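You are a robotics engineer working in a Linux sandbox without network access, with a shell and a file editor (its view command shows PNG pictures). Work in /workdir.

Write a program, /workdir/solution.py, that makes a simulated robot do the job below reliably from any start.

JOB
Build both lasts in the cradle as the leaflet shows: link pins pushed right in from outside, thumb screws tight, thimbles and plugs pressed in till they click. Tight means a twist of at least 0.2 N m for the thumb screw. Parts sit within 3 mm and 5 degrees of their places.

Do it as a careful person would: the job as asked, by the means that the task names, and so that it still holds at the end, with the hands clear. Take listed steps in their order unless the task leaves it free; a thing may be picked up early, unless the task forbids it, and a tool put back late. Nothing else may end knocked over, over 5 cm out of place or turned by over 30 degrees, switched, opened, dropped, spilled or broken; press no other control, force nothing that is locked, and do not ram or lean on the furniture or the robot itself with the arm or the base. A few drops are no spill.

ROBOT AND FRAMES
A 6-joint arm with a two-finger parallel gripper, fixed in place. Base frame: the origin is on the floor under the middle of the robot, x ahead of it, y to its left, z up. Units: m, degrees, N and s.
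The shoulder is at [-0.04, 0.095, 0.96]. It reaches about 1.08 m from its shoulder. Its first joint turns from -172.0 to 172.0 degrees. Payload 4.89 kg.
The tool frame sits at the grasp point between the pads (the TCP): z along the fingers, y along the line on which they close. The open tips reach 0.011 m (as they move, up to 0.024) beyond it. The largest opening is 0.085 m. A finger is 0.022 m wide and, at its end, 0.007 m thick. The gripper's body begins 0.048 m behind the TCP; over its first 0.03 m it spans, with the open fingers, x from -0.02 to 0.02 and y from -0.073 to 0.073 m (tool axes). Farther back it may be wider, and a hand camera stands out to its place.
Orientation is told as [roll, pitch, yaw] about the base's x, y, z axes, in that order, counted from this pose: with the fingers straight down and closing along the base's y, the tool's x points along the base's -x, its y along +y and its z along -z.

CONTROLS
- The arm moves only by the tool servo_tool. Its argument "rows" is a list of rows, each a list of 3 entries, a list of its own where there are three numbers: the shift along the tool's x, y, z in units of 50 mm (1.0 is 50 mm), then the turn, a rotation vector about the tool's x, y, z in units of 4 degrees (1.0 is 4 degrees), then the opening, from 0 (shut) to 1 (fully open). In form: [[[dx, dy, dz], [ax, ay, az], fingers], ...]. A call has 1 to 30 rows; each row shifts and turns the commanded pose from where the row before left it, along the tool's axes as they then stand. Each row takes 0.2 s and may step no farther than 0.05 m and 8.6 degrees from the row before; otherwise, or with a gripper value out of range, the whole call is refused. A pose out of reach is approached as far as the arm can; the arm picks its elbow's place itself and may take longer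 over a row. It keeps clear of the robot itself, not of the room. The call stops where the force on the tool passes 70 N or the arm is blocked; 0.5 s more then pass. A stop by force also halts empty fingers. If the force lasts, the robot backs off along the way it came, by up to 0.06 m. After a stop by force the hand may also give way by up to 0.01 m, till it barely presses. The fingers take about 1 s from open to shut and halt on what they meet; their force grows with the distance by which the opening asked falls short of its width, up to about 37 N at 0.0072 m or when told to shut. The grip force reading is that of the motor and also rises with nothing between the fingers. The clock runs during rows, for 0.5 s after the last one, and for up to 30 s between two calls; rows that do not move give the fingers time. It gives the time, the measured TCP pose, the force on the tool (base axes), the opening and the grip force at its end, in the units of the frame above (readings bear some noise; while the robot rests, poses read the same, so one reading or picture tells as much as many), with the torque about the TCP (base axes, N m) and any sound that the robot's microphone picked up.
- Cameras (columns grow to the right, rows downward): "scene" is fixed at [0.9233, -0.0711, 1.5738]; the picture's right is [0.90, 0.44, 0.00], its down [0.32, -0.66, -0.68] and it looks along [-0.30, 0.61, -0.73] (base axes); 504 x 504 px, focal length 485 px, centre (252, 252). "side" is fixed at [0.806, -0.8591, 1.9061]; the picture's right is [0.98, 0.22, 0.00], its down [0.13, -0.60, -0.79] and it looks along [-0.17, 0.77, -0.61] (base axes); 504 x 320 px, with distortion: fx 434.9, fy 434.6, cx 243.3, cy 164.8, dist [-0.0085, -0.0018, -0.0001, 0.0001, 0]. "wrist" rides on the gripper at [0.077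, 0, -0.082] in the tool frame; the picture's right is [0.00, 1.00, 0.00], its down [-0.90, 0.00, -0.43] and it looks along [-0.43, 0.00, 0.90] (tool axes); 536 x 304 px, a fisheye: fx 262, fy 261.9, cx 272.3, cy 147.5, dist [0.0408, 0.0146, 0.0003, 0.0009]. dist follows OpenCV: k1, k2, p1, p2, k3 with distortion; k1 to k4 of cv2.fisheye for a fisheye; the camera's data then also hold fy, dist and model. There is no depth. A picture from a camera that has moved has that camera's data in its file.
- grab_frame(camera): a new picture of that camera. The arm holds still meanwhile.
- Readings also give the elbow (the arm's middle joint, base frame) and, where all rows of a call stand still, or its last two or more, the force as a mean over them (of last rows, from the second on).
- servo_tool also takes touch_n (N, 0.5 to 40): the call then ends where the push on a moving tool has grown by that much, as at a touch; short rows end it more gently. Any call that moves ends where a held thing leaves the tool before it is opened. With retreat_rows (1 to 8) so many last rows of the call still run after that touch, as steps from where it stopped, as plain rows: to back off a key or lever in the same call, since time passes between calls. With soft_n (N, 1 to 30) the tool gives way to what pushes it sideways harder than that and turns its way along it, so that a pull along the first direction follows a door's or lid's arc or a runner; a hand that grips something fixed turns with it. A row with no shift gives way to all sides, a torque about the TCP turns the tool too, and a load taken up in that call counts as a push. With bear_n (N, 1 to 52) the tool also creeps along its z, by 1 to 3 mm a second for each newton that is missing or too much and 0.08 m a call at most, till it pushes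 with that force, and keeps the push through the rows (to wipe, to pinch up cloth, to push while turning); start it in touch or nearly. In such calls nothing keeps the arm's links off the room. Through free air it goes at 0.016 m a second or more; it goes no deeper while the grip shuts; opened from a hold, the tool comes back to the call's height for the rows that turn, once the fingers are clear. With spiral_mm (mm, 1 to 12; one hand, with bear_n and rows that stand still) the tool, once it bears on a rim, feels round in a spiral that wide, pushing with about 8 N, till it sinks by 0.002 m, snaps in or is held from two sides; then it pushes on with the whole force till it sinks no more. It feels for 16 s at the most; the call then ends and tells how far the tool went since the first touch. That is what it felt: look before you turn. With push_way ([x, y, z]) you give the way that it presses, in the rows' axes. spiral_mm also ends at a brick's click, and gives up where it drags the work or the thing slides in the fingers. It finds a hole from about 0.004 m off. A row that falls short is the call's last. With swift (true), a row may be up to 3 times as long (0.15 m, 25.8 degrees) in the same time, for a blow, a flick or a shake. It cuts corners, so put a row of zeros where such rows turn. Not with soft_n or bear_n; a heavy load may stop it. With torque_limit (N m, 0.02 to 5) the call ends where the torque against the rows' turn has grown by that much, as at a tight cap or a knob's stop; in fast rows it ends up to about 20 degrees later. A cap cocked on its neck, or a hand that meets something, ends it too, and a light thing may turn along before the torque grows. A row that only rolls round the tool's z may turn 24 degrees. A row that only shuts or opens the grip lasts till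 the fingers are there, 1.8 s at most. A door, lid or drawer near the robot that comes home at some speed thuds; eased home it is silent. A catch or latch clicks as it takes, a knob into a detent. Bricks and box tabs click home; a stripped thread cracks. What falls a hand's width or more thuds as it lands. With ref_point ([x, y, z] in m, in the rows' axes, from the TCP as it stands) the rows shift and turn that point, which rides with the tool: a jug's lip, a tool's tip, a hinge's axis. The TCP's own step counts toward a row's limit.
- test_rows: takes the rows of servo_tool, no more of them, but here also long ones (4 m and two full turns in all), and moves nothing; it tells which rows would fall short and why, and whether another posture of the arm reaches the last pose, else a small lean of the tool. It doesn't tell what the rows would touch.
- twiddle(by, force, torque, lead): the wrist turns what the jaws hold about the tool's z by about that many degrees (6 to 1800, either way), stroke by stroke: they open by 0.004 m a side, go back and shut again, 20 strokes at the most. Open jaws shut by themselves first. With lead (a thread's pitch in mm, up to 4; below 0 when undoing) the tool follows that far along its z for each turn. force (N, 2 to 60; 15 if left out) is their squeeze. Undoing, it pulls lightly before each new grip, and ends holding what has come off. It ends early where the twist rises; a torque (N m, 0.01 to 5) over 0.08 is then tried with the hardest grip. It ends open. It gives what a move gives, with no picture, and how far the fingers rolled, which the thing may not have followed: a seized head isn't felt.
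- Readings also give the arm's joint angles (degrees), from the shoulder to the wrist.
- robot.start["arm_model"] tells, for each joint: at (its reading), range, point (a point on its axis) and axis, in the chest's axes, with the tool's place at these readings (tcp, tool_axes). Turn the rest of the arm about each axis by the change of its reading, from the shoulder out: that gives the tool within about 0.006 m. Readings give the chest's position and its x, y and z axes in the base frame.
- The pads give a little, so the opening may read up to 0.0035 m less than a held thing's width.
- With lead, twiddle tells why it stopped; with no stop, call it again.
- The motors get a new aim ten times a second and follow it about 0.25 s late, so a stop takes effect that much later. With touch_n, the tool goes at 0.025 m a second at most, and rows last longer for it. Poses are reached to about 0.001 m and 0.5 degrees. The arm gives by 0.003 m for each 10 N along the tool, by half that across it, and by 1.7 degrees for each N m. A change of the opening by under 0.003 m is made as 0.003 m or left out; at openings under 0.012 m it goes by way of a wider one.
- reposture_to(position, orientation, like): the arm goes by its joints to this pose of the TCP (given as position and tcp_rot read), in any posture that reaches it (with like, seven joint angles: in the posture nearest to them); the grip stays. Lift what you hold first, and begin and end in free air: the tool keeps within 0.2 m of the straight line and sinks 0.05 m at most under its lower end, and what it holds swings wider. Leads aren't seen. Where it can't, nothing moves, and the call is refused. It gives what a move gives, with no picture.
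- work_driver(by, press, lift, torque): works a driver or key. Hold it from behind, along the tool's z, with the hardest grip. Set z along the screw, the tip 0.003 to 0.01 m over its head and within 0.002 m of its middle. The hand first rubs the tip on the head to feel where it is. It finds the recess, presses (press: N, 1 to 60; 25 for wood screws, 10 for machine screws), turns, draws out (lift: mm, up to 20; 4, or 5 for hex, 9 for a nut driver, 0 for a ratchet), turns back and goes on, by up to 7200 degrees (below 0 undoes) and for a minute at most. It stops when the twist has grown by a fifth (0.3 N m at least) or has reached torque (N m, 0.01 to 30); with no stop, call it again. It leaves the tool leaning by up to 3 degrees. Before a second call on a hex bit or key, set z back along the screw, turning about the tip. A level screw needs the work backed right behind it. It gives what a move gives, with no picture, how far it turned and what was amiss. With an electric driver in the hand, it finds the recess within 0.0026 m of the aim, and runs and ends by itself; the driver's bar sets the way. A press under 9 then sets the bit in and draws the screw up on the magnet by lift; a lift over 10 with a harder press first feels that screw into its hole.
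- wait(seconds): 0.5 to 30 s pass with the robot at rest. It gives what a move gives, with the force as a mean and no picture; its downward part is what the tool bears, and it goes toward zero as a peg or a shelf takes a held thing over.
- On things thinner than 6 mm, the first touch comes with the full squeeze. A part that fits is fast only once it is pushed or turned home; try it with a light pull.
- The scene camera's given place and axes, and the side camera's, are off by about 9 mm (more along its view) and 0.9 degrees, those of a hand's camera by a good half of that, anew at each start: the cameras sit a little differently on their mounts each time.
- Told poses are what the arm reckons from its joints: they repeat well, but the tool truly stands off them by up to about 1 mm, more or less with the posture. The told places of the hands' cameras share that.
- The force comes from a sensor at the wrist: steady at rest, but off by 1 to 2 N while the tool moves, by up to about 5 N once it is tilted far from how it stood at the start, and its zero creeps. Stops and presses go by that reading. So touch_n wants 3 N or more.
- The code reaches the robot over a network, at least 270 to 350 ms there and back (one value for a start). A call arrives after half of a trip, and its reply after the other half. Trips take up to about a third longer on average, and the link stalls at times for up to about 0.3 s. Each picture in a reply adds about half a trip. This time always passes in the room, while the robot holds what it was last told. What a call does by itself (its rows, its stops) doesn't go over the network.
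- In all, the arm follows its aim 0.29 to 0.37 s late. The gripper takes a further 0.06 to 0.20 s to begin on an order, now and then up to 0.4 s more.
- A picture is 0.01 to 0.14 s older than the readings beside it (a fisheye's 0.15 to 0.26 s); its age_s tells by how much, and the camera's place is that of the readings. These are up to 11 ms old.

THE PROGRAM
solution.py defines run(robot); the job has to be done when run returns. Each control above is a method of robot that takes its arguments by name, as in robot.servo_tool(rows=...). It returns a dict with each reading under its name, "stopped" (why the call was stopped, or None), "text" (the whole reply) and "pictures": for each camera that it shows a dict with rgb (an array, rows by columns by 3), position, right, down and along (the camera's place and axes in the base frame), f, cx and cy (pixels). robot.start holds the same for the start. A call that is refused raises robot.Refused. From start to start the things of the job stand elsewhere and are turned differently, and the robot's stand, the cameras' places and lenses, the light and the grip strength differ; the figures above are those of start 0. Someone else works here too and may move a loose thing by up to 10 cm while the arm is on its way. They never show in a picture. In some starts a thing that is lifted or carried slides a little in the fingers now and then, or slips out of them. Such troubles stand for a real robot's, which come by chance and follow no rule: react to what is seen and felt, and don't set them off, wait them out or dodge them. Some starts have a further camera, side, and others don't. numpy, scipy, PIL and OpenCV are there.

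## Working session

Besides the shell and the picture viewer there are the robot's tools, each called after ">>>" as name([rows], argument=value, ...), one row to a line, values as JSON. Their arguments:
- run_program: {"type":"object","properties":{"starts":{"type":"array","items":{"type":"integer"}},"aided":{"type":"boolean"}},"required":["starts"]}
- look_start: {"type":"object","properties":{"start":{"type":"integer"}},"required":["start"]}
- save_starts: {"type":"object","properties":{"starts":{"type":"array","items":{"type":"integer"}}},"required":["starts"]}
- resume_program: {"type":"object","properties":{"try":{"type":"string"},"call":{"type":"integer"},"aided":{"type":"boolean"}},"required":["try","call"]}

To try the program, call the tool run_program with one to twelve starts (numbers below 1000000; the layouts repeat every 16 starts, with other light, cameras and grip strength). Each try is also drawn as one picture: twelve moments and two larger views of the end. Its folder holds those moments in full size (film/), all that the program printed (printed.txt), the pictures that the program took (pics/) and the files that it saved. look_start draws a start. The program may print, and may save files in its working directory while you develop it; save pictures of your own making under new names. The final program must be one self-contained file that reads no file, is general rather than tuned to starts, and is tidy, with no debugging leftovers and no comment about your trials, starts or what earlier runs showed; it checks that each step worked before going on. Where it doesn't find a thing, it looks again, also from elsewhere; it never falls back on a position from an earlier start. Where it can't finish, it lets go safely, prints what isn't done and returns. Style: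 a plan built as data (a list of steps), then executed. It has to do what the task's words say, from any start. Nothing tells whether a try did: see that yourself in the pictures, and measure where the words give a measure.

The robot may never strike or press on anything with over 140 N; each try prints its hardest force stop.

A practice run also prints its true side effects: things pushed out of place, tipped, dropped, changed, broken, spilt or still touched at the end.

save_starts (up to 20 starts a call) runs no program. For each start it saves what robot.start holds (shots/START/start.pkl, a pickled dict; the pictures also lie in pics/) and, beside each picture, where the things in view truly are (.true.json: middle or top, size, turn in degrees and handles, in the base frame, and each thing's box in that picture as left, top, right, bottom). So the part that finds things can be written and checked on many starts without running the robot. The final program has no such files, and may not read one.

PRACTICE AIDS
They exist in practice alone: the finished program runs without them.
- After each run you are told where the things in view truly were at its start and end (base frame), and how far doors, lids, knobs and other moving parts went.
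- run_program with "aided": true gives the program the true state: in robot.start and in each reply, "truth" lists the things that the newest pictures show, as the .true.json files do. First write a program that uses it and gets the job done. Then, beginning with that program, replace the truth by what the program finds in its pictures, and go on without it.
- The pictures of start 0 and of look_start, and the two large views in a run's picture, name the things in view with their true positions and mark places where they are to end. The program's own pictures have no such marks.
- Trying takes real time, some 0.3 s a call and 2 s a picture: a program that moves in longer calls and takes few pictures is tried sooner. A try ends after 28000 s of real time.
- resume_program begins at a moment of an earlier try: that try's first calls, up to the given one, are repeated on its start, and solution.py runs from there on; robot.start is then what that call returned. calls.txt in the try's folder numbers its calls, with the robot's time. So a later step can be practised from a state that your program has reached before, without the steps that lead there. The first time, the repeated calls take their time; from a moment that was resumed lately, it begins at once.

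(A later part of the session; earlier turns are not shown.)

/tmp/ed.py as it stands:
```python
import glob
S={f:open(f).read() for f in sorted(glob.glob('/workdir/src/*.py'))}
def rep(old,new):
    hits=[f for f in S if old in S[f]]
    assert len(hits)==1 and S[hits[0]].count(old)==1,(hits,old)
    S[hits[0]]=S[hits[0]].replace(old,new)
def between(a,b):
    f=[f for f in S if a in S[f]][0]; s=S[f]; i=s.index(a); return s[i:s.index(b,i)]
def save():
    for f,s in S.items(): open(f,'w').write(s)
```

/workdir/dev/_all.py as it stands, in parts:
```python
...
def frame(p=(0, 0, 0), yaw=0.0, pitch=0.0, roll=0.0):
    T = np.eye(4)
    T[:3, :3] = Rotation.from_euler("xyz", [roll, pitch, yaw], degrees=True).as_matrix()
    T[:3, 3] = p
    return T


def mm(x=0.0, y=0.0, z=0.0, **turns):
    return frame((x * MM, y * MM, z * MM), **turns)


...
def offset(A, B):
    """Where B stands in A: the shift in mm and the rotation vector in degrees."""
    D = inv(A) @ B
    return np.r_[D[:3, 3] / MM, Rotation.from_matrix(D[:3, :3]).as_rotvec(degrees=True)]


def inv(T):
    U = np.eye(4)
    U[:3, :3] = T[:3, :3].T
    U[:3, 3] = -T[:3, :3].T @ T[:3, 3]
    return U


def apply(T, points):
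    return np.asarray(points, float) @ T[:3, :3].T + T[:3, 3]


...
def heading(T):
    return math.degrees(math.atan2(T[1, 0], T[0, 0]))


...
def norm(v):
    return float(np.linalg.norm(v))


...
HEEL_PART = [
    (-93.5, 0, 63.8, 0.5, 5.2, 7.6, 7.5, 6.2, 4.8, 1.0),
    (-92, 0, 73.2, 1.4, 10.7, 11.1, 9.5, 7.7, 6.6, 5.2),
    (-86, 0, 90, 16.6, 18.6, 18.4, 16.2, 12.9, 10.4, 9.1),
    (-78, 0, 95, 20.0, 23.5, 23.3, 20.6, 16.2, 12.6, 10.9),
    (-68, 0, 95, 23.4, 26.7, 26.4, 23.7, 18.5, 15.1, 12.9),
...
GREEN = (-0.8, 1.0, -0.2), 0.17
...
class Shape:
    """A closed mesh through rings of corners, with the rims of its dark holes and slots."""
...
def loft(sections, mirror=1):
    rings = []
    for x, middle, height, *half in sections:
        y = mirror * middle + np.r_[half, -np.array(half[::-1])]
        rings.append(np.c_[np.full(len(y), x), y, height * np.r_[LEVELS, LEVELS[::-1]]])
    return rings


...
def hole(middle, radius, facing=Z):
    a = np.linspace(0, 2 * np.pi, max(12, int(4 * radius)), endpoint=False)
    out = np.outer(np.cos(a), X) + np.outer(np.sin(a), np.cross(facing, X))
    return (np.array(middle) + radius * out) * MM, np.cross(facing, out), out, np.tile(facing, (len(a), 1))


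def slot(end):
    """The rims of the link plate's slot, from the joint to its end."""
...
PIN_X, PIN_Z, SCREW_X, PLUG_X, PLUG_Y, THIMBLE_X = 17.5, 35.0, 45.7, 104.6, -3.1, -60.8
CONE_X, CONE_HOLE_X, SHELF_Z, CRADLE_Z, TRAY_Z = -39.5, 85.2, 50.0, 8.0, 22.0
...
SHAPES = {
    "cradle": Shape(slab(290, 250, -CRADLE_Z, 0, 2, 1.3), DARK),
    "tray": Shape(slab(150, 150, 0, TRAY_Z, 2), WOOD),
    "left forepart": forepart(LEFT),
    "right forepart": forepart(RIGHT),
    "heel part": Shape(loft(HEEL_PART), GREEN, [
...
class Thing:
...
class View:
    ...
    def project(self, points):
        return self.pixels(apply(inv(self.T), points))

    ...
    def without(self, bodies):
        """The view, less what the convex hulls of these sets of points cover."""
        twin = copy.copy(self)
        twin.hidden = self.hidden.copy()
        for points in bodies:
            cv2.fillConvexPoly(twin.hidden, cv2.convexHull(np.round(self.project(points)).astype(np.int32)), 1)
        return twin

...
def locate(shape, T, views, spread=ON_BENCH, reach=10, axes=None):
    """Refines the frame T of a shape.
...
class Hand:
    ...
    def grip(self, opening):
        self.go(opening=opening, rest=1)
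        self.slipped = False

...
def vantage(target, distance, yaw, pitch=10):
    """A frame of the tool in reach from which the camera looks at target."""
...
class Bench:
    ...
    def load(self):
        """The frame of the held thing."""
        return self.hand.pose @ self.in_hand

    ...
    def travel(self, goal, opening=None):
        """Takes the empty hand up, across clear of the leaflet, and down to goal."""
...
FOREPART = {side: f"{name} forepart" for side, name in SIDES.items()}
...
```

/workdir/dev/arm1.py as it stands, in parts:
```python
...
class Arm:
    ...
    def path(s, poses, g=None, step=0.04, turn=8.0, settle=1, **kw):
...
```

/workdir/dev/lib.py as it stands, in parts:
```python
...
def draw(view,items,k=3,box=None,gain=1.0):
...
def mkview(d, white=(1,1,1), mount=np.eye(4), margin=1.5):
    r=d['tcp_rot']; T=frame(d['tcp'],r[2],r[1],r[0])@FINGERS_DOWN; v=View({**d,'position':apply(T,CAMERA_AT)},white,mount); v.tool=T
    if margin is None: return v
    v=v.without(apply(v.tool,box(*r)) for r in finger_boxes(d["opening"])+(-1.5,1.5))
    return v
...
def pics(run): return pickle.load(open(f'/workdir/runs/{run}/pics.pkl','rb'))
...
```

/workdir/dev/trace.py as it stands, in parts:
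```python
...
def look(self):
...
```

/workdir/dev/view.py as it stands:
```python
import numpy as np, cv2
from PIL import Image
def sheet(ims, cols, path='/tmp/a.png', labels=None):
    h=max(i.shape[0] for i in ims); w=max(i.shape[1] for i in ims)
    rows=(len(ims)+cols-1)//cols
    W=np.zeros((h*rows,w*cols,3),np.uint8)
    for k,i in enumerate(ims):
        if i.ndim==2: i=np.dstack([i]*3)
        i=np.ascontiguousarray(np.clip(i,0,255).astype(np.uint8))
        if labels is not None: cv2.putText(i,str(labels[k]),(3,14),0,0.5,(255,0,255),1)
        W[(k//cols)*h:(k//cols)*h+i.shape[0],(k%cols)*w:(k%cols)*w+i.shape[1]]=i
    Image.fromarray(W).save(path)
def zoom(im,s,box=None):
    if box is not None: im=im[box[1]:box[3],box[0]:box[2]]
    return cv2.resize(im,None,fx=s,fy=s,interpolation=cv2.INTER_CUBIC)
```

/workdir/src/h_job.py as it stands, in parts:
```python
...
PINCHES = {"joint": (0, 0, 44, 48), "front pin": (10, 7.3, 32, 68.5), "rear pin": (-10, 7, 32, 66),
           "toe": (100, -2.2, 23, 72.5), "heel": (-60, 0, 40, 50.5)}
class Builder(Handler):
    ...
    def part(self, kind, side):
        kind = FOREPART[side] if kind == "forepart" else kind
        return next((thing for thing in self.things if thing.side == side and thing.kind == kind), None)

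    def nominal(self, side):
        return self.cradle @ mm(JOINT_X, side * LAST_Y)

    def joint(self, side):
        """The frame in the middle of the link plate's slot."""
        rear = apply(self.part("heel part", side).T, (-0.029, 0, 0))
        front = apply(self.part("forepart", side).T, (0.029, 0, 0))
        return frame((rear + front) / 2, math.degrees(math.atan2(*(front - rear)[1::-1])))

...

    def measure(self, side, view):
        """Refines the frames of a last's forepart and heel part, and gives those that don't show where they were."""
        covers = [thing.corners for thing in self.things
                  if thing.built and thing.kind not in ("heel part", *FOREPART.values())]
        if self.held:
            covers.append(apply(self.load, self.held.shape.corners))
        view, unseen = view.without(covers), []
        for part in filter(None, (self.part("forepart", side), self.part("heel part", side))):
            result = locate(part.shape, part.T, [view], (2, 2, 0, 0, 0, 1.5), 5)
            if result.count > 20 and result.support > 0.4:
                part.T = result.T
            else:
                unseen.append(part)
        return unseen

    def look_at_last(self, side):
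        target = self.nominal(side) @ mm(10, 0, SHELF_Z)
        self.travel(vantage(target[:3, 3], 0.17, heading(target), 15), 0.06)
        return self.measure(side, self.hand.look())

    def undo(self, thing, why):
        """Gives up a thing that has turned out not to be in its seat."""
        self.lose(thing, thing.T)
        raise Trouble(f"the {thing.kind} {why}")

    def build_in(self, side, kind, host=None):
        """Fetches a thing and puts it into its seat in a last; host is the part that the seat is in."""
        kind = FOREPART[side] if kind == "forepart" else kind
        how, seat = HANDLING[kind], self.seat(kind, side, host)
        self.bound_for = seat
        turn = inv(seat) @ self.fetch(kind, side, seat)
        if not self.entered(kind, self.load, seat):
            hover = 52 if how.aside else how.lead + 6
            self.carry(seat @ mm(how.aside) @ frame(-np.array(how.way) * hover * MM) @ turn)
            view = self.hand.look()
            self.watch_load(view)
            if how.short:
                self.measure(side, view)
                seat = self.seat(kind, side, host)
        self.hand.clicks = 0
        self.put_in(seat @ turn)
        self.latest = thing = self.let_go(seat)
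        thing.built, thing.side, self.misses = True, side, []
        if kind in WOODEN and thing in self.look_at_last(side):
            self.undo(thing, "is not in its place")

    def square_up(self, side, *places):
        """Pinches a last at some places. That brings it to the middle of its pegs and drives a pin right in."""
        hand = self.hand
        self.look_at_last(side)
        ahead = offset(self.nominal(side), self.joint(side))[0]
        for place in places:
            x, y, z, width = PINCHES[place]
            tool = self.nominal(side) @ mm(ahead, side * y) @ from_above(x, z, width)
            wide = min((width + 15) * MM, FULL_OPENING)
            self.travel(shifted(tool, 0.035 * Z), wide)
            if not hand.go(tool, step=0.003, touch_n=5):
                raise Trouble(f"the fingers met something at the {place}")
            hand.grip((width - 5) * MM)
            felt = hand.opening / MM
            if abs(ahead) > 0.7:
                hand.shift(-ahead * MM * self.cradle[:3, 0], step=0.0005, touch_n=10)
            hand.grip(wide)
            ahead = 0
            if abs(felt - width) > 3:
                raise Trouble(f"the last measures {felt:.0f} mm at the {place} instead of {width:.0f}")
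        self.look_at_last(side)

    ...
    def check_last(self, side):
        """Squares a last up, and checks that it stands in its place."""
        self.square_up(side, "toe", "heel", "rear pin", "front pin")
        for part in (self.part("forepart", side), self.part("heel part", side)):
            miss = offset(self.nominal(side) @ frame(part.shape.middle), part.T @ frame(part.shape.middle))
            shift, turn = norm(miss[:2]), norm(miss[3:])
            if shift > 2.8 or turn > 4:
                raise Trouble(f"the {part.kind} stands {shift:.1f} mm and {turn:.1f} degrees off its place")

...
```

```bash
cd /workdir/dev && cat > t65.py <<'EOF'
exec(open('lib.py').read())
import os
data=[]
for d in sorted(glob.glob('../runs/029_*'))[1:]:
    run=os.path.basename(d); S=[pickle.load(open(f,'rb'))|{'n':int(f.split('_')[-1][:-4])} for f in glob.glob(d+'/state_*.pkl')]; S.sort(key=lambda s:s['n'])
    for p in pics(run):
        if p['who']!='look_at_last' or not p['truth']: continue
        later=[s for s in S if s['n']>p['n']]; s=later[0] if later else S[-1]; step=[q for q in S if q['n']<=p['n']][-1]['index']
        if step<6: continue
        v=mkview(p,s['white'],s['mount']); side=1 if apply(inv(s['cradle']),p['tcp'])[1]>0 else -1
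        th=[Thing(t['kind'],t['T'],built=t['built'],side=t['side']) for t in s['things']]
        v=v.without([t.corners for t in th if t.built and t.kind not in ('heel part',*FOREPART.values())])
        h=[t for t in th if t.kind=='heel part' and t.side==side][0]
        tr=min((t for t in p['truth'] if t['name']=='heel part'),key=lambda t:norm(h.middle-t['centre']))
        data.append((0 if step<12 else 1 if step<20 else 2,v,h.T,tr))
print(len(data))
marks=[slot(-29.3), hole((THIMBLE_X, 0, 95), 7.2), hole((-PIN_X, 24.4, PIN_Z), 3.4, Y), hole((-PIN_X, -24.4, PIN_Z), 3.4, -Y)]
for dx in ((0,0,0),(-1,-1,-.5),(-1.5,-1.5,-1),(0,0,-1.5),(-1,-1.5,-2)):
    H_=np.array(HEEL_PART,float); H_[:3,0]+=dx; sh=Shape(loft(H_.tolist()),GREEN,marks); E={0:[],1:[],2:[]}
    for st,v,T,tr in data[::2]:
        r=locate(sh,T,[v],(2,2,0,0,0,1.5),5); r=locate(sh,r.T,[v],(2,2,0,0,0,1.5),5)
        E[st].append([*((apply(r.T,(-.0475,0,0))-tr['centre'])@r.T[:3,:3]*1e3)[:2],r.support])
    print(dx,*[f"{np.mean(E[k],0)} sd {np.std(E[k],0)[0]:.2f}" for k in E],sep=' | ')
st,v,T,tr=data[-1]; sh=SHAPES['heel part']; U=frame((*tr['centre'][:2],T[2,3]),tr['yaw'])@mm(47.5); uv=v.project([apply(U,(-.06,0,.07))])[0]
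cv2.imwrite('/tmp/a.png',draw(v,[(sh,U)],6,(uv[0]-70,max(uv[1]-60,0),uv[0]+70,uv[1]+50))[...,::-1])
EOF
python t65.py
```

```text
143
(0, 0, 0) | [ 0.06 -0.19  0.84] sd 0.58 | [ 0.32 -0.41  0.89] sd 0.32 | [-1.15 -0.24  0.95] sd 0.81
(-1, -1, -0.5) | [ 0.06 -0.19  0.84] sd 0.58 | [ 0.32 -0.41  0.89] sd 0.32 | [-1.18 -0.24  0.95] sd 0.83
(-1.5, -1.5, -1) | [ 0.06 -0.19  0.84] sd 0.58 | [ 0.32 -0.41  0.89] sd 0.32 | [-1.18 -0.24  0.95] sd 0.83
(0, 0, -1.5) | [ 0.06 -0.19  0.84] sd 0.58 | [ 0.32 -0.41  0.89] sd 0.32 | [-1.15 -0.24  0.95] sd 0.81
(-1, -1.5, -2) | [ 0.06 -0.19  0.84] sd 0.58 | [ 0.32 -0.41  0.89] sd 0.32 | [-1.18 -0.24  0.95] sd 0.83
```

View /tmp/a.png

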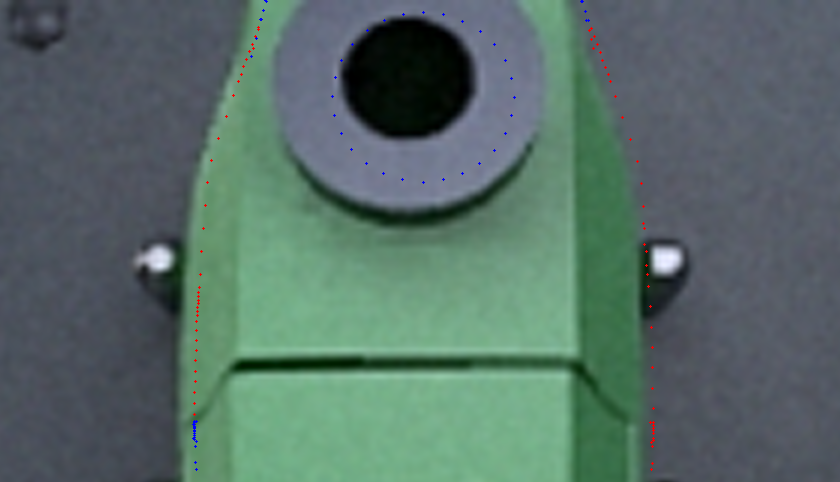

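```bash
cd /workdir && python - <<'EOF'
exec(open('/tmp/ed.py').read())
rep('''    def measure(self, side, view):''','''    def measure(self, side, *views):''')
rep('''        view, unseen = view.without(covers), []
''','''        views, unseen = [view.without(covers) for view in views], []
''')
rep('''locate(part.shape, part.T, [view], (2, 2, 0, 0, 0, 1.5), 5)''','''locate(part.shape, part.T, views, (2, 2, 0, 0, 0, 1.5), 5)''')
rep(between('    def look_at_last(self, side):','    def undo('),
'''    def look_at_last(self, side):
        """Measures a last: by its slot, or by both of its ends once the cone block covers that."""
        views = []
        for x in (-45, 10) if self.part("cone block", side) else (10,):
            target = self.nominal(side) @ mm(x, 0, SHELF_Z)
            self.travel(vantage(target[:3, 3], 0.17, heading(target), 15), 0.06)
            views.append(self.hand.look())
        return self.measure(side, *views)

''')
rep('''        self.look_at_last(side)
        ahead = offset(self.nominal(side), self.joint(side))[0]
        for place in places:
            x, y, z, width = PINCHES[place]
''','''        for place in places:
            self.look_at_last(side)
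            x, y, z, width = PINCHES[place]
            pinched = self.part("forepart" if x > 0 else "heel part", side).T if x else self.joint(side)
            ahead = offset(self.nominal(side), pinched)[0]
''')
rep('''            hand.grip(wide)
            ahead = 0
''','''            hand.grip(wide)
''')
rep('''self.square_up(side, "toe", "heel", "rear pin", "front pin")''','''self.square_up(side, "heel", "toe", "rear pin", "front pin")''')
save()
EOF
sed -n '/def square_up/,/def push_home/p' src/h_job.py; ./build.sh spy.py trace.py cfg.py
```

```text
    def square_up(self, side, *places):
        """Pinches a last at some places. That brings it to the middle of its pegs and drives a pin right in."""
        hand = self.hand
        for place in places:
            self.look_at_last(side)
            x, y, z, width = PINCHES[place]
            pinched = self.part("forepart" if x > 0 else "heel part", side).T if x else self.joint(side)
            ahead = offset(self.nominal(side), pinched)[0]
            tool = self.nominal(side) @ mm(ahead, side * y) @ from_above(x, z, width)
            wide = min((width + 15) * MM, FULL_OPENING)
            self.travel(shifted(tool, 0.035 * Z), wide)
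            if not hand.go(tool, step=0.003, touch_n=5):
                raise Trouble(f"the fingers met something at the {place}")
            hand.grip((width - 5) * MM)
            felt = hand.opening / MM
            if abs(ahead) > 0.7:
                hand.shift(-ahead * MM * self.cradle[:3, 0], step=0.0005, touch_n=10)
            hand.grip(wide)
            if abs(felt - width) > 3:
                raise Trouble(f"the last measures {felt:.0f} mm at the {place} instead of {width:.0f}")
        self.look_at_last(side)

    def push_home(self, side, place):
2027 solution.py
```

>>> run_program(starts=[16,24,25,26,27,28,29,30,31,32,34,38], aided=true)

```text
start 16: the program ran to its end; ended at 1470 s after 472 calls; force stops 0; side effects: none; picture: runs/030_start16/film.png
truly, at the start (base frame, m): left forepart middle [0.4, 0.735, 0.768], turned 54.0 degrees; heel part middle [0.326, 0.596, 0.787], turned -124.0 degrees; cone block middle [0.487, 0.946, 0.763], turned 17.0 degrees; link plate middle [0.229, 0.708, 0.772], turned 46.0 degrees; link pin middle [0.155, 0.77, 0.774], turned -44.0 degrees; link pin middle [0.188, 0.738, 0.774], turned -44.0 degrees; right forepart middle [0.72, 0.463, 0.768], turned 48.0 degrees; heel part middle [0.393, 0.495, 0.787], turned -26.0 degrees; cone block middle [0.913, 0.476, 0.763], turned 29.0 degrees; link plate middle [0.807, 0.213, 0.772], turned 55.0 degrees; link pin middle [0.724, 0.263, 0.774], turned -35.0 degrees; link pin middle [0.761, 0.237, 0.774], turned -35.0 degrees; thumb screw middle [0.214, 0.827, 0.774], turned -44.0 degrees; steel thimble middle [0.247, 0.795, 0.764], turned -44.0 degrees; size plug middle [0.28, 0.763, 0.763], turned -44.0 degrees; thumb screw middle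 [0.774, 0.329, 0.774], turned -35.0 degrees
truly, at the end (base frame, m): left forepart middle [0.562, 0.682, 0.776], turned 45.0 degrees; heel part middle [0.475, 0.595, 0.795], turned 46.0 degrees; cone block middle [0.518, 0.638, 0.82], turned 46.0 degrees; link plate middle [0.508, 0.629, 0.792], turned 46.0 degrees; link pin middle [0.513, 0.65, 0.783], turned -134.0 degrees; link pin middle [0.489, 0.623, 0.783], turned -136.0 degrees; right forepart middle [0.645, 0.598, 0.776], turned 45.0 degrees; heel part middle [0.559, 0.511, 0.795], turned 44.0 degrees; cone block middle [0.604, 0.553, 0.82], turned 46.0 degrees; link plate middle [0.593, 0.544, 0.792], turned 45.0 degrees; link pin middle [0.587, 0.524, 0.783], turned 45.0 degrees; link pin middle [0.614, 0.549, 0.783], turned 44.0 degrees; thumb screw middle [0.541, 0.662, 0.82], turned -78.0 degrees; steel thimble middle [0.466, 0.585, 0.831], turned -45.0 degrees; size plug middle [0.585, 0.701, 0.788], turned -46.0 degrees; thumb screw middle [0.626, 0.577, 0.82], turned -125.0 degrees

start 24: the program ran to its end; ended at 2088 s after 660 calls; force stops 0; side effects: none; picture: runs/030_start24/film.png
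truly, at the start (base frame, m): left forepart middle [0.455, 0.703, 0.768], turned 47.0 degrees; heel part middle [0.364, 0.591, 0.787], turned 39.0 degrees; cone block middle [0.396, 0.839, 0.763], turned 18.0 degrees; link plate middle [0.284, 0.677, 0.772], turned 59.0 degrees; link pin middle [0.197, 0.721, 0.774], turned -31.0 degrees; link pin middle [0.237, 0.697, 0.774], turned -31.0 degrees; right forepart middle [0.734, 0.418, 0.768], turned 49.0 degrees; heel part middle [0.615, 0.275, 0.787], turned 73.0 degrees; cone block middle [0.882, 0.421, 0.763], turned 37.0 degrees; link plate middle [0.773, 0.143, 0.772], turned 41.0 degrees; link pin middle [0.705, 0.212, 0.774], turned -49.0 degrees; link pin middle [0.735, 0.177, 0.774], turned -49.0 degrees; thumb screw middle [0.242, 0.79, 0.774], turned -31.0 degrees; steel thimble middle [0.282, 0.766, 0.764], turned -31.0 degrees; size plug middle [0.321, 0.743, 0.763], turned -31.0 degrees; thumb screw middle [0.769, 0.263, 0.774], turned -49.0 degrees
truly, at the end (base frame, m): left forepart middle [0.563, 0.611, 0.776], turned 46.0 degrees; heel part middle [0.475, 0.525, 0.795], turned 44.0 degrees; cone block middle [0.519, 0.568, 0.82], turned 44.0 degrees; link plate middle [0.509, 0.558, 0.792], turned 44.0 degrees; link pin middle [0.514, 0.579, 0.783], turned -133.0 degrees; link pin middle [0.489, 0.552, 0.783], turned -137.0 degrees; right forepart middle [0.646, 0.528, 0.776], turned 45.0 degrees; heel part middle [0.56, 0.44, 0.795], turned 45.0 degrees; cone block middle [0.603, 0.482, 0.82], turned 45.0 degrees; link plate middle [0.593, 0.473, 0.792], turned 45.0 degrees; link pin middle [0.588, 0.454, 0.783], turned 46.0 degrees; link pin middle [0.614, 0.478, 0.783], turned 44.0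 degrees; thumb screw middle [0.542, 0.591, 0.82], turned 47.0 degrees; steel thimble middle [0.465, 0.515, 0.831], turned -46.0 degrees; size plug middle [0.585, 0.631, 0.788], turned -44.0 degrees; thumb screw middle [0.626, 0.506, 0.82], turned -65.0 degrees
Trouble: the arm did not get to where it was sent (stopped in row 14: the held thing left the tool; the commanded pose is now the measured one)
Trouble: the arm did not get to where it was sent (stopped in row 6: the held thing left the tool; the commanded pose is now the measured one)
Trouble: the arm did not get to where it was sent (stopped in row 23: the held thing left the tool; the commanded pose is now the measured one)
Trouble: the fingers met something on their way to the thumb screw

start 25: the program ran to its end; ended at 1849 s after 581 calls; force stops 0; side effects: none; picture: runs/030_start25/film.png
truly, at the start (base frame, m): left forepart middle [0.444, 0.706, 0.768], turned 42.0 degrees; heel part middle [0.297, 0.554, 0.787], turned 27.0 degrees; cone block middle [0.355, 0.805, 0.763], turned 34.0 degrees; link plate middle [0.242, 0.625, 0.772], turned 53.0 degrees; link pin middle [0.161, 0.678, 0.774], turned -37.0 degrees; link pin middle [0.198, 0.65, 0.774], turned -37.0 degrees; right forepart middle [0.726, 0.408, 0.768], turned 47.0 degrees; heel part middle [0.623, 0.313, 0.787], turned -136.0 degrees; cone block middle [0.815, 0.293, 0.763], turned 72.0 degrees; link plate middle [0.716, 0.084, 0.772], turned 47.0 degrees; link pin middle [0.64, 0.144, 0.774], turned -43.0 degrees; link pin middle [0.674, 0.113, 0.774], turned -43.0 degrees; thumb screw middle [0.213, 0.742, 0.774], turned -37.0 degrees; steel thimble middle [0.25, 0.714, 0.764], turned -37.0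 degrees; size plug middle [0.286, 0.687, 0.763], turned -37.0 degrees; thumb screw middle [0.698, 0.203, 0.774], turned -43.0 degrees
truly, at the end (base frame, m): left forepart middle [0.527, 0.576, 0.776], turned 45.0 degrees; heel part middle [0.44, 0.489, 0.795], turned 45.0 degrees; cone block middle [0.483, 0.532, 0.82], turned 45.0 degrees; link plate middle [0.473, 0.523, 0.792], turned 45.0 degrees; link pin middle [0.477, 0.544, 0.783], turned -133.0 degrees; link pin middle [0.454, 0.517, 0.783], turned -136.0 degrees; right forepart middle [0.61, 0.491, 0.776], turned 45.0 degrees; heel part middle [0.524, 0.405, 0.795], turned 44.0 degrees; cone block middle [0.568, 0.446, 0.82], turned 45.0 degrees; link plate middle [0.558, 0.437, 0.792], turned 45.0 degrees; link pin middle [0.552, 0.418, 0.783], turned 46.0 degrees; link pin middle [0.578, 0.442, 0.783], turned 44.0 degrees; thumb screw middle [0.506, 0.556, 0.82], turned -69.0 degrees; steel thimble middle [0.43, 0.479, 0.831], turned -44.0 degrees; size plug middle [0.549, 0.596, 0.788], turned 132.0 degrees; thumb screw middle [0.59, 0.47, 0.82], turned -73.0 degrees
Trouble: the arm did not get to where it was sent (stopped in row 20: the held thing left the tool; the commanded pose is now the measured one)
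Trouble: the arm did not get to where it was sent (stopped in row 24: the held thing left the tool; the commanded pose is now the measured one)

start 26: the program ran to its end; ended at 1389 s after 436 calls; force stops 0; side effects: none; picture: runs/030_start26/film.png
truly, at the start (base frame, m): left forepart middle [0.479, 0.717, 0.768], turned 49.0 degrees; heel part middle [0.367, 0.607, 0.787], turned 48.0 degrees; cone block middle [0.374, 0.844, 0.763], turned 78.0 degrees; link plate middle [0.27, 0.661, 0.772], turned 57.0 degrees; link pin middle [0.185, 0.708, 0.774], turned -33.0 degrees; link pin middle [0.224, 0.683, 0.774], turned -33.0 degrees; right forepart middle [0.768, 0.474, 0.768], turned 44.0 degrees; heel part middle [0.625, 0.308, 0.787], turned -133.0 degrees; cone block middle [0.881, 0.416, 0.763], turned 43.0 degrees; link plate middle [0.751, 0.132, 0.772], turned 34.0 degrees; link pin middle [0.691, 0.208, 0.774], turned -56.0 degrees; link pin middle [0.717, 0.17, 0.774], turned -56.0 degrees; thumb screw middle [0.232, 0.775, 0.774], turned -33.0 degrees; steel thimble middle [0.271, 0.75, 0.764], turned -33.0 degrees; size plug middle [0.309, 0.726, 0.763], turned -33.0 degrees; thumb screw middle [0.76, 0.252, 0.774], turned -56.0 degrees
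truly, at the end (base frame, m): left forepart middle [0.563, 0.611, 0.776], turned 45.0 degrees; heel part middle [0.475, 0.525, 0.795], turned 44.0 degrees; cone block middle [0.519, 0.568, 0.82], turned 46.0 degrees; link plate middle [0.509, 0.558, 0.792], turned 45.0 degrees; link pin middle [0.514, 0.579, 0.783], turned -133.0 degrees; link pin middle [0.489, 0.552, 0.783], turned -137.0 degrees; right forepart middle [0.646, 0.528, 0.776], turned 45.0 degrees; heel part middle [0.56, 0.44, 0.795], turned 45.0 degrees; cone block middle [0.604, 0.483, 0.82], turned 46.0 degrees; link plate middle [0.594, 0.473, 0.792], turned 45.0 degrees; link pin middle [0.588, 0.454, 0.783], turned 46.0 degrees; link pin middle [0.615, 0.478, 0.783], turned 44.0 degrees; thumb screw middle [0.542, 0.591, 0.82], turned -69.0 degrees; steel thimble middle [0.466, 0.515, 0.831], turned -46.0 degrees; size plug middle [0.586, 0.63, 0.788], turned -45.0 degrees; thumb screw middle [0.626, 0.506, 0.82], turned -67.0 degrees

start 27: the program ran to its end; ended at 1365 s after 439 calls; force stops 0; side effects: none; picture: runs/030_start27/film.png
truly, at the start (base frame, m): left forepart middle [0.466, 0.784, 0.768], turned 49.0 degrees; heel part middle [0.381, 0.533, 0.787], turned -32.0 degrees; cone block middle [0.48, 0.959, 0.763], turned 72.0 degrees; link plate middle [0.341, 0.627, 0.772], turned 45.0 degrees; link pin middle [0.267, 0.69, 0.774], turned -45.0 degrees; link pin middle [0.3, 0.658, 0.774], turned -45.0 degrees; right forepart middle [0.751, 0.493, 0.768], turned 48.0 degrees; heel part middle [0.629, 0.359, 0.787], turned 34.0 degrees; cone block middle [0.852, 0.36, 0.763], turned 42.0 degrees; link plate middle [0.742, 0.195, 0.772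], turned 47.0 degrees; link pin middle [0.667, 0.257, 0.774], turned -43.0 degrees; link pin middle [0.701, 0.225, 0.774], turned -43.0 degrees; thumb screw middle [0.326, 0.747, 0.774], turned -45.0 degrees; steel thimble middle [0.36, 0.714, 0.764], turned -45.0 degrees; size plug middle [0.392, 0.682, 0.763], turned -45.0 degrees; thumb screw middle [0.725, 0.314, 0.774], turned -43.0 degrees
truly, at the end (base frame, m): left forepart middle [0.563, 0.682, 0.776], turned 46.0 degrees; heel part middle [0.475, 0.595, 0.795], turned 45.0 degrees; cone block middle [0.519, 0.639, 0.82], turned 46.0 degrees; link plate middle [0.509, 0.629, 0.792], turned 45.0 degrees; link pin middle [0.513, 0.65, 0.783], turned -133.0 degrees; link pin middle [0.489, 0.623, 0.783], turned -137.0 degrees; right forepart middle [0.646, 0.598, 0.776], turned 46.0 degrees; heel part middle [0.56, 0.511, 0.795], turned 45.0 degrees; cone block middle [0.605, 0.554, 0.82], turned 46.0 degrees; link plate middle [0.594, 0.544, 0.792], turned 45.0 degrees; link pin middle [0.588, 0.525, 0.783], turned 46.0 degrees; link pin middle [0.616, 0.549, 0.783], turned 45.0 degrees; thumb screw middle [0.541, 0.662, 0.82], turned -69.0 degrees; steel thimble middle [0.466, 0.586, 0.831], turned -46.0 degrees; size plug middle [0.585, 0.702, 0.788], turned -45.0 degrees; thumb screw middle [0.627, 0.577, 0.82], turned -66.0 degrees

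start 28: the program ran to its end; ended at 1653 s after 518 calls; force stops 0; side effects: none; picture: runs/030_start28/film.png
truly, at the start (base frame, m): left forepart middle [0.317, 0.45, 0.768], turned -41.0 degrees; heel part middle [0.367, 0.645, 0.787], turned 42.0 degrees; cone block middle [0.313, 0.856, 0.763], turned 42.0 degrees; link plate middle [0.192, 0.705, 0.772], turned 48.0 degrees; link pin middle [0.115, 0.765, 0.774], turned -42.0 degrees; link pin middle [0.149, 0.734, 0.774], turned -42.0 degrees; right forepart middle [0.696, 0.443, 0.768], turned 53.0 degrees; heel part middle [0.509, 0.292, 0.787], turned 41.0 degrees; cone block middle [0.781, 0.352, 0.763], turned 83.0 degrees; link plate middle [0.743, 0.122, 0.772], turned 55.0 degrees; link pin middle [0.66, 0.172, 0.774], turned -35.0 degrees; link pin middle [0.698, 0.145, 0.774], turned -35.0 degrees; thumb screw middle [0.172, 0.824, 0.774], turned -42.0 degrees; steel thimble middle [0.207, 0.793, 0.764], turned -42.0 degrees; size plug middle [0.24, 0.762, 0.763], turned -42.0 degrees; thumb screw middle [0.709, 0.238, 0.774], turned -35.0 degrees
truly, at the end (base frame, m): left forepart middle [0.492, 0.61, 0.776], turned 45.0 degrees; heel part middle [0.405, 0.524, 0.795], turned 46.0 degrees; cone block middle [0.448, 0.567, 0.82], turned 46.0 degrees; link plate middle [0.438, 0.558, 0.792], turned 45.0 degrees; link pin middle [0.443, 0.579, 0.783], turned -133.0 degrees; link pin middle [0.419, 0.552, 0.783], turned -136.0 degrees; right forepart middle [0.576, 0.527, 0.776], turned 45.0 degrees; heel part middle [0.489, 0.44, 0.795], turned 45.0 degrees; cone block middle [0.533, 0.482, 0.82], turned 46.0 degrees; link plate middle [0.523, 0.473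, 0.792], turned 45.0 degrees; link pin middle [0.517, 0.454, 0.783], turned 47.0 degrees; link pin middle [0.544, 0.478, 0.783], turned 43.0 degrees; thumb screw middle [0.471, 0.59, 0.82], turned -67.0 degrees; steel thimble middle [0.395, 0.515, 0.831], turned -44.0 degrees; size plug middle [0.515, 0.63, 0.788], turned -45.0 degrees; thumb screw middle [0.556, 0.506, 0.82], turned -66.0 degrees
Trouble: the link pin does not go in

start 29: the program ran to its end; ended at 1363 s after 436 calls; force stops 0; side effects: none; picture: runs/030_start29/film.png
truly, at the start (base frame, m): left forepart middle [0.49, 0.691, 0.768], turned 45.0 degrees; heel part middle [0.358, 0.579, 0.787], turned 43.0 degrees; cone block middle [0.428, 0.796, 0.763], turned 57.0 degrees; link plate middle [0.262, 0.661, 0.772], turned 40.0 degrees; link pin middle [0.194, 0.73, 0.774], turned -50.0 degrees; link pin middle [0.224, 0.695, 0.774], turned -50.0 degrees; right forepart middle [0.798, 0.395, 0.768], turned 50.0 degrees; heel part middle [0.502, 0.351, 0.787], turned -49.0 degrees; cone block middle [0.898, 0.284, 0.763], turned 22.0 degrees; link plate middle [0.791, 0.084, 0.772], turned 32.0 degrees; link pin middle [0.734, 0.163, 0.774], turned -58.0 degrees; link pin middle [0.758, 0.124, 0.774], turned -58.0 degrees; thumb screw middle [0.258, 0.781, 0.774], turned -50.0 degrees; steel thimble middle [0.288, 0.745, 0.764], turned -50.0 degrees; size plug middle [0.318, 0.711, 0.763], turned -50.0 degrees; thumb screw middle [0.805, 0.204, 0.774], turned -58.0 degrees
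truly, at the end (base frame, m): left forepart middle [0.598, 0.575, 0.776], turned 46.0 degrees; heel part middle [0.511, 0.488, 0.795], turned 45.0 degrees; cone block middle [0.555, 0.531, 0.82], turned 47.0 degrees; link plate middle [0.545, 0.522, 0.792], turned 46.0 degrees; link pin middle [0.549, 0.543, 0.783], turned -133.0 degrees; link pin middle [0.524, 0.516, 0.783], turned -136.0 degrees; right forepart middle [0.681, 0.491, 0.776], turned 45.0 degrees; heel part middle [0.595, 0.404, 0.795], turned 45.0 degrees; cone block middle [0.639, 0.446, 0.82], turned 45.0 degrees; link plate middle [0.628, 0.437, 0.792], turned 45.0 degrees; link pin middle [0.623, 0.418, 0.783], turned 47.0 degrees; link pin middle [0.65, 0.442, 0.783], turned 43.0 degrees; thumb screw middle [0.577, 0.555, 0.82], turned -78.0 degrees; steel thimble middle [0.501, 0.479, 0.831], turned -45.0 degrees; size plug middle [0.62, 0.595, 0.788], turned -44.0 degrees; thumb screw middle [0.661, 0.47, 0.82], turned -76.0 degrees

start 30: the program ran to its end; ended at 1502 s after 486 calls; force stops 0; side effects: none; picture: runs/030_start30/film.png
truly, at the start (base frame, m): left forepart middle [0.344, 0.815, 0.768], turned 50.0 degrees; heel part middle [0.196, 0.654, 0.787], turned 49.0 degrees; cone block middle [0.225, 0.886, 0.763], turned 19.0 degrees; link plate middle [0.079, 0.755, 0.772], turned 40.0 degrees; link pin middle [0.011, 0.824, 0.774], turned -50.0 degrees; link pin middle [0.041, 0.789, 0.774], turned -50.0 degrees; right forepart middle [0.628, 0.505, 0.768], turned 39.0 degrees; heel part middle [0.316, 0.439, 0.787], turned 137.0 degrees; cone block middle [0.71, 0.434, 0.763], turned 46.0 degrees; link plate middle [0.622, 0.221,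 0.772], turned 38.0 degrees; link pin middle [0.557, 0.294, 0.774], turned -52.0 degrees; link pin middle [0.585, 0.257, 0.774], turned -52.0 degrees; thumb screw middle [0.076, 0.875, 0.774], turned -50.0 degrees; steel thimble middle [0.106, 0.839, 0.764], turned -50.0 degrees; size plug middle [0.135, 0.805, 0.763], turned -50.0 degrees; thumb screw middle [0.624, 0.342, 0.774], turned -52.0 degrees
truly, at the end (base frame, m): left forepart middle [0.421, 0.681, 0.776], turned 46.0 degrees; heel part middle [0.334, 0.595, 0.795], turned 45.0 degrees; cone block middle [0.378, 0.637, 0.82], turned 46.0 degrees; link plate middle [0.367, 0.628, 0.792], turned 46.0 degrees; link pin middle [0.372, 0.649, 0.783], turned -133.0 degrees; link pin middle [0.348, 0.623, 0.783], turned -136.0 degrees; right forepart middle [0.504, 0.598, 0.776], turned 45.0 degrees; heel part middle [0.418, 0.511, 0.795], turned 45.0 degrees; cone block middle [0.462, 0.553, 0.82], turned 45.0 degrees; link plate middle [0.452, 0.544, 0.792], turned 45.0 degrees; link pin middle [0.446, 0.525, 0.783], turned 47.0 degrees; link pin middle [0.473, 0.548, 0.783], turned 44.0 degrees; thumb screw middle [0.4, 0.661, 0.82], turned -69.0 degrees; steel thimble middle [0.325, 0.585, 0.831], turned -45.0 degrees; size plug middle [0.444, 0.701, 0.788], turned -44.0 degrees; thumb screw middle [0.484, 0.577, 0.82], turned -78.0 degrees
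Trouble: the arm did not get to where it was sent (stopped in row 5: the held thing left the tool; the commanded pose is now the measured one)
Trouble: the arm did not get to where it was sent (stopped in row 13: the held thing left the tool; the commanded pose is now the measured one)

start 31: the program ran to its end; ended at 1426 s after 459 calls; force stops 0; side effects: none; picture: runs/030_start31/film.png
truly, at the start (base frame, m): left forepart middle [0.405, 0.825, 0.768], turned 39.0 degrees; heel part middle [0.321, 0.524, 0.787], turned -61.0 degrees; cone block middle [0.292, 0.87, 0.763], turned 51.0 degrees; link plate middle [0.182, 0.72, 0.772], turned 52.0 degrees; link pin middle [0.102, 0.774, 0.774], turned -38.0 degrees; link pin middle [0.138, 0.746, 0.774], turned -38.0 degrees; right forepart middle [0.668, 0.464, 0.768], turned 43.0 degrees; heel part middle [0.452, 0.4, 0.787], turned -30.0 degrees; cone block middle [0.801, 0.398, 0.763], turned 9.0 degrees; link plate middle [0.71, 0.197, 0.772], turned 54.0 degrees; link pin middle [0.627, 0.248, 0.774], turned -36.0 degrees; link pin middle [0.665, 0.221, 0.774], turned -36.0 degrees; thumb screw middle [0.155, 0.837, 0.774], turned -38.0 degrees; steel thimble middle [0.191, 0.808, 0.764], turned -38.0 degrees; size plug middle [0.227, 0.78, 0.763], turned -38.0 degrees; thumb screw middle [0.677, 0.313, 0.774], turned -36.0 degrees
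truly, at the end (base frame, m): left forepart middle [0.491, 0.682, 0.776], turned 46.0 degrees; heel part middle [0.404, 0.595, 0.795], turned 46.0 degrees; cone block middle [0.448, 0.637, 0.82], turned 46.0 degrees; link plate middle [0.437, 0.628, 0.792], turned 46.0 degrees; link pin middle [0.442, 0.649, 0.783], turned -132.0 degrees; link pin middle [0.418, 0.623, 0.783], turned -136.0 degrees; right forepart middle [0.575, 0.599, 0.776], turned 46.0 degrees; heel part middle [0.489, 0.511, 0.795], turned 45.0 degrees; cone block middle [0.533, 0.554, 0.82], turned 46.0 degrees; link plate middle [0.523, 0.544, 0.792], turned 45.0 degrees; link pin middle [0.517, 0.525, 0.783], turned 46.0 degrees; link pin middle [0.544, 0.549, 0.783], turned 45.0 degrees; thumb screw middle [0.47, 0.662, 0.82], turned -99.0 degrees; steel thimble middle [0.395, 0.585, 0.831], turned -43.0 degrees; size plug middle [0.513, 0.702, 0.788], turned -44.0 degrees; thumb screw middle [0.555, 0.577, 0.82], turned -68.0 degrees
Trouble: the fingers did not close on the cone block

start 32: the program ran to its end; ended at 1503 s after 500 calls; force stops 0; side effects: none; picture: runs/030_start32/film.png
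truly, at the start (base frame, m): left forepart middle [0.4, 0.735, 0.768], turned 54.0 degrees; heel part middle [0.326, 0.596, 0.787], turned -124.0 degrees; cone block middle [0.487, 0.946, 0.763], turned 17.0 degrees; link plate middle [0.229, 0.708, 0.772], turned 46.0 degrees; link pin middle [0.155, 0.77, 0.774], turned -44.0 degrees; link pin middle [0.188, 0.738, 0.774], turned -44.0 degrees; right forepart middle [0.72, 0.463, 0.768], turned 48.0 degrees; heel part middle [0.393, 0.495, 0.787], turned -26.0 degrees; cone block middle [0.913, 0.476, 0.763], turned 29.0 degrees; link plate middle [0.807, 0.213, 0.772], turned 55.0 degrees; link pin middle [0.724, 0.263, 0.774], turned -35.0 degrees; link pin middle [0.761, 0.237, 0.774], turned -35.0 degrees; thumb screw middle [0.214, 0.827, 0.774], turned -44.0 degrees; steel thimble middle [0.247, 0.795, 0.764], turned -44.0 degrees; size plug middle [0.28, 0.763, 0.763], turned -44.0 degrees; thumb screw middle [0.774, 0.329, 0.774], turned -35.0 degrees
truly, at the end (base frame, m): left forepart middle [0.563, 0.682, 0.776], turned 45.0 degrees; heel part middle [0.475, 0.595, 0.795], turned 45.0 degrees; cone block middle [0.519, 0.638, 0.82], turned 46.0 degrees; link plate middle [0.508, 0.629, 0.792], turned 46.0 degrees; link pin middle [0.513, 0.65, 0.783], turned -133.0 degrees; link pin middle [0.489, 0.623, 0.783], turned -136.0 degrees; right forepart middle [0.646, 0.599, 0.776], turned 45.0 degrees; heel part middle [0.559, 0.511, 0.795], turned 45.0 degrees; cone block middle [0.603, 0.554, 0.82], turned 46.0 degrees; link plate middle [0.593, 0.544, 0.792], turned 45.0 degrees; link pin middle [0.587, 0.525, 0.783], turned 46.0 degrees; link pin middle [0.615, 0.549, 0.783], turned 44.0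 degrees; thumb screw middle [0.541, 0.662, 0.82], turned 57.0 degrees; steel thimble middle [0.466, 0.586, 0.831], turned -45.0 degrees; size plug middle [0.585, 0.701, 0.788], turned -45.0 degrees; thumb screw middle [0.626, 0.577, 0.82], turned -68.0 degrees
Trouble: the arm did not get to where it was sent (stopped in row 5: the held thing left the tool; the commanded pose is now the measured one)

start 34: the program ran to its end; ended at 1461 s after 478 calls; force stops 0; side effects: none; picture: runs/030_start34/film.png
truly, at the start (base frame, m): left forepart middle [0.522, 0.71, 0.768], turned 58.0 degrees; heel part middle [0.391, 0.596, 0.787], turned 43.0 degrees; cone block middle [0.496, 0.856, 0.763], turned 45.0 degrees; link plate middle [0.257, 0.643, 0.772], turned 43.0 degrees; link pin middle [0.186, 0.709, 0.774], turned -47.0 degrees; link pin middle [0.218, 0.675, 0.774], turned -47.0 degrees; right forepart middle [0.77, 0.374, 0.768], turned 38.0 degrees; heel part middle [0.395, 0.443, 0.787], turned 157.0 degrees; cone block middle [0.919, 0.336, 0.763], turned 56.0 degrees; link plate middle [0.822, 0.114, 0.772], turned 43.0 degrees; link pin middle [0.751, 0.181, 0.774], turned -47.0 degrees; link pin middle [0.782, 0.147, 0.774], turned -47.0 degrees; thumb screw middle [0.248, 0.762, 0.774], turned -47.0 degrees; steel thimble middle [0.28, 0.728, 0.764], turned -47.0 degrees; size plug middle [0.311, 0.695, 0.763], turned -47.0 degrees; thumb screw middle [0.813, 0.234, 0.774], turned -47.0 degrees
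truly, at the end (base frame, m): left forepart middle [0.597, 0.575, 0.776], turned 46.0 degrees; heel part middle [0.51, 0.488, 0.795], turned 45.0 degrees; cone block middle [0.553, 0.531, 0.82], turned 45.0 degrees; link plate middle [0.544, 0.522, 0.792], turned 45.0 degrees; link pin middle [0.548, 0.543, 0.783], turned -133.0 degrees; link pin middle [0.524, 0.516, 0.783], turned -137.0 degrees; right forepart middle [0.681, 0.492, 0.776], turned 45.0 degrees; heel part middle [0.595, 0.404, 0.795], turned 45.0 degrees; cone block middle [0.639, 0.447, 0.82], turned 47.0 degrees; link plate middle [0.629, 0.438, 0.792], turned 46.0 degrees; link pin middle [0.623, 0.418, 0.783], turned 47.0 degrees; link pin middle [0.65, 0.442, 0.783], turned 44.0 degrees; thumb screw middle [0.576, 0.555, 0.82], turned -65.0 degrees; steel thimble middle [0.501, 0.479, 0.831], turned -45.0 degrees; size plug middle [0.62, 0.595, 0.788], turned -46.0 degrees; thumb screw middle [0.662, 0.471, 0.82], turned -67.0 degrees
Trouble: the arm did not get to where it was sent (stopped in row 20: the held thing left the tool; the commanded pose is now the measured one)

start 38: the program ran to its end; ended at 1499 s after 491 calls; force stops 0; side effects: none; picture: runs/030_start38/film.png
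truly, at the start (base frame, m): left forepart middle [0.219, 0.702, 0.768], turned 36.0 degrees; heel part middle [0.139, 0.576, 0.787], turned 135.0 degrees; cone block middle [0.374, 0.846, 0.763], turned 52.0 degrees; link plate middle [0.088, 0.714, 0.772], turned 49.0 degrees; link pin middle [0.01, 0.771, 0.774], turned -41.0 degrees; link pin middle [0.045, 0.741, 0.774], turned -41.0 degrees; right forepart middle [0.601, 0.484, 0.768], turned 45.0 degrees; heel part middle [0.474, 0.325, 0.787], turned 42.0 degrees; cone block middle [0.668, 0.391, 0.763], turned 37.0 degrees; link plate middle [0.579, 0.182, 0.772], turned 37.0 degrees; link pin middle [0.515, 0.255, 0.774], turned -53.0 degrees; link pin middle [0.543, 0.218, 0.774], turned -53.0 degrees; thumb screw middle [0.065, 0.832, 0.774], turned -41.0 degrees; steel thimble middle [0.101, 0.801, 0.764], turned -41.0 degrees; size plug middle [0.135, 0.772, 0.763], turned -41.0 degrees; thumb screw middle [0.582, 0.302, 0.774], turned -53.0 degrees
truly, at the end (base frame, m): left forepart middle [0.386, 0.646, 0.776], turned 46.0 degrees; heel part middle [0.298, 0.56, 0.795], turned 44.0 degrees; cone block middle [0.343, 0.603, 0.82], turned 45.0 degrees; link plate middle [0.332, 0.593, 0.792], turned 44.0 degrees; link pin middle [0.337, 0.614, 0.783], turned -133.0 degrees; link pin middle [0.312, 0.588, 0.783], turned -137.0 degrees; right forepart middle [0.469, 0.563, 0.776], turned 45.0 degrees; heel part middle [0.384, 0.475, 0.795], turned 46.0 degrees; cone block middle [0.427, 0.518, 0.82], turned 45.0 degrees; link plate middle [0.417, 0.509, 0.792], turned 46.0 degrees; link pin middle [0.412, 0.49, 0.783], turned 47.0 degrees; link pin middle [0.438, 0.513, 0.783], turned 44.0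 degrees; thumb screw middle [0.365, 0.626, 0.82], turned -72.0 degrees; steel thimble middle [0.289, 0.55, 0.831], turned -45.0 degrees; size plug middle [0.408, 0.667, 0.788], turned -44.0 degrees; thumb screw middle [0.45, 0.541, 0.82], turned -65.0 degrees
Trouble: the heel part does not go in
```

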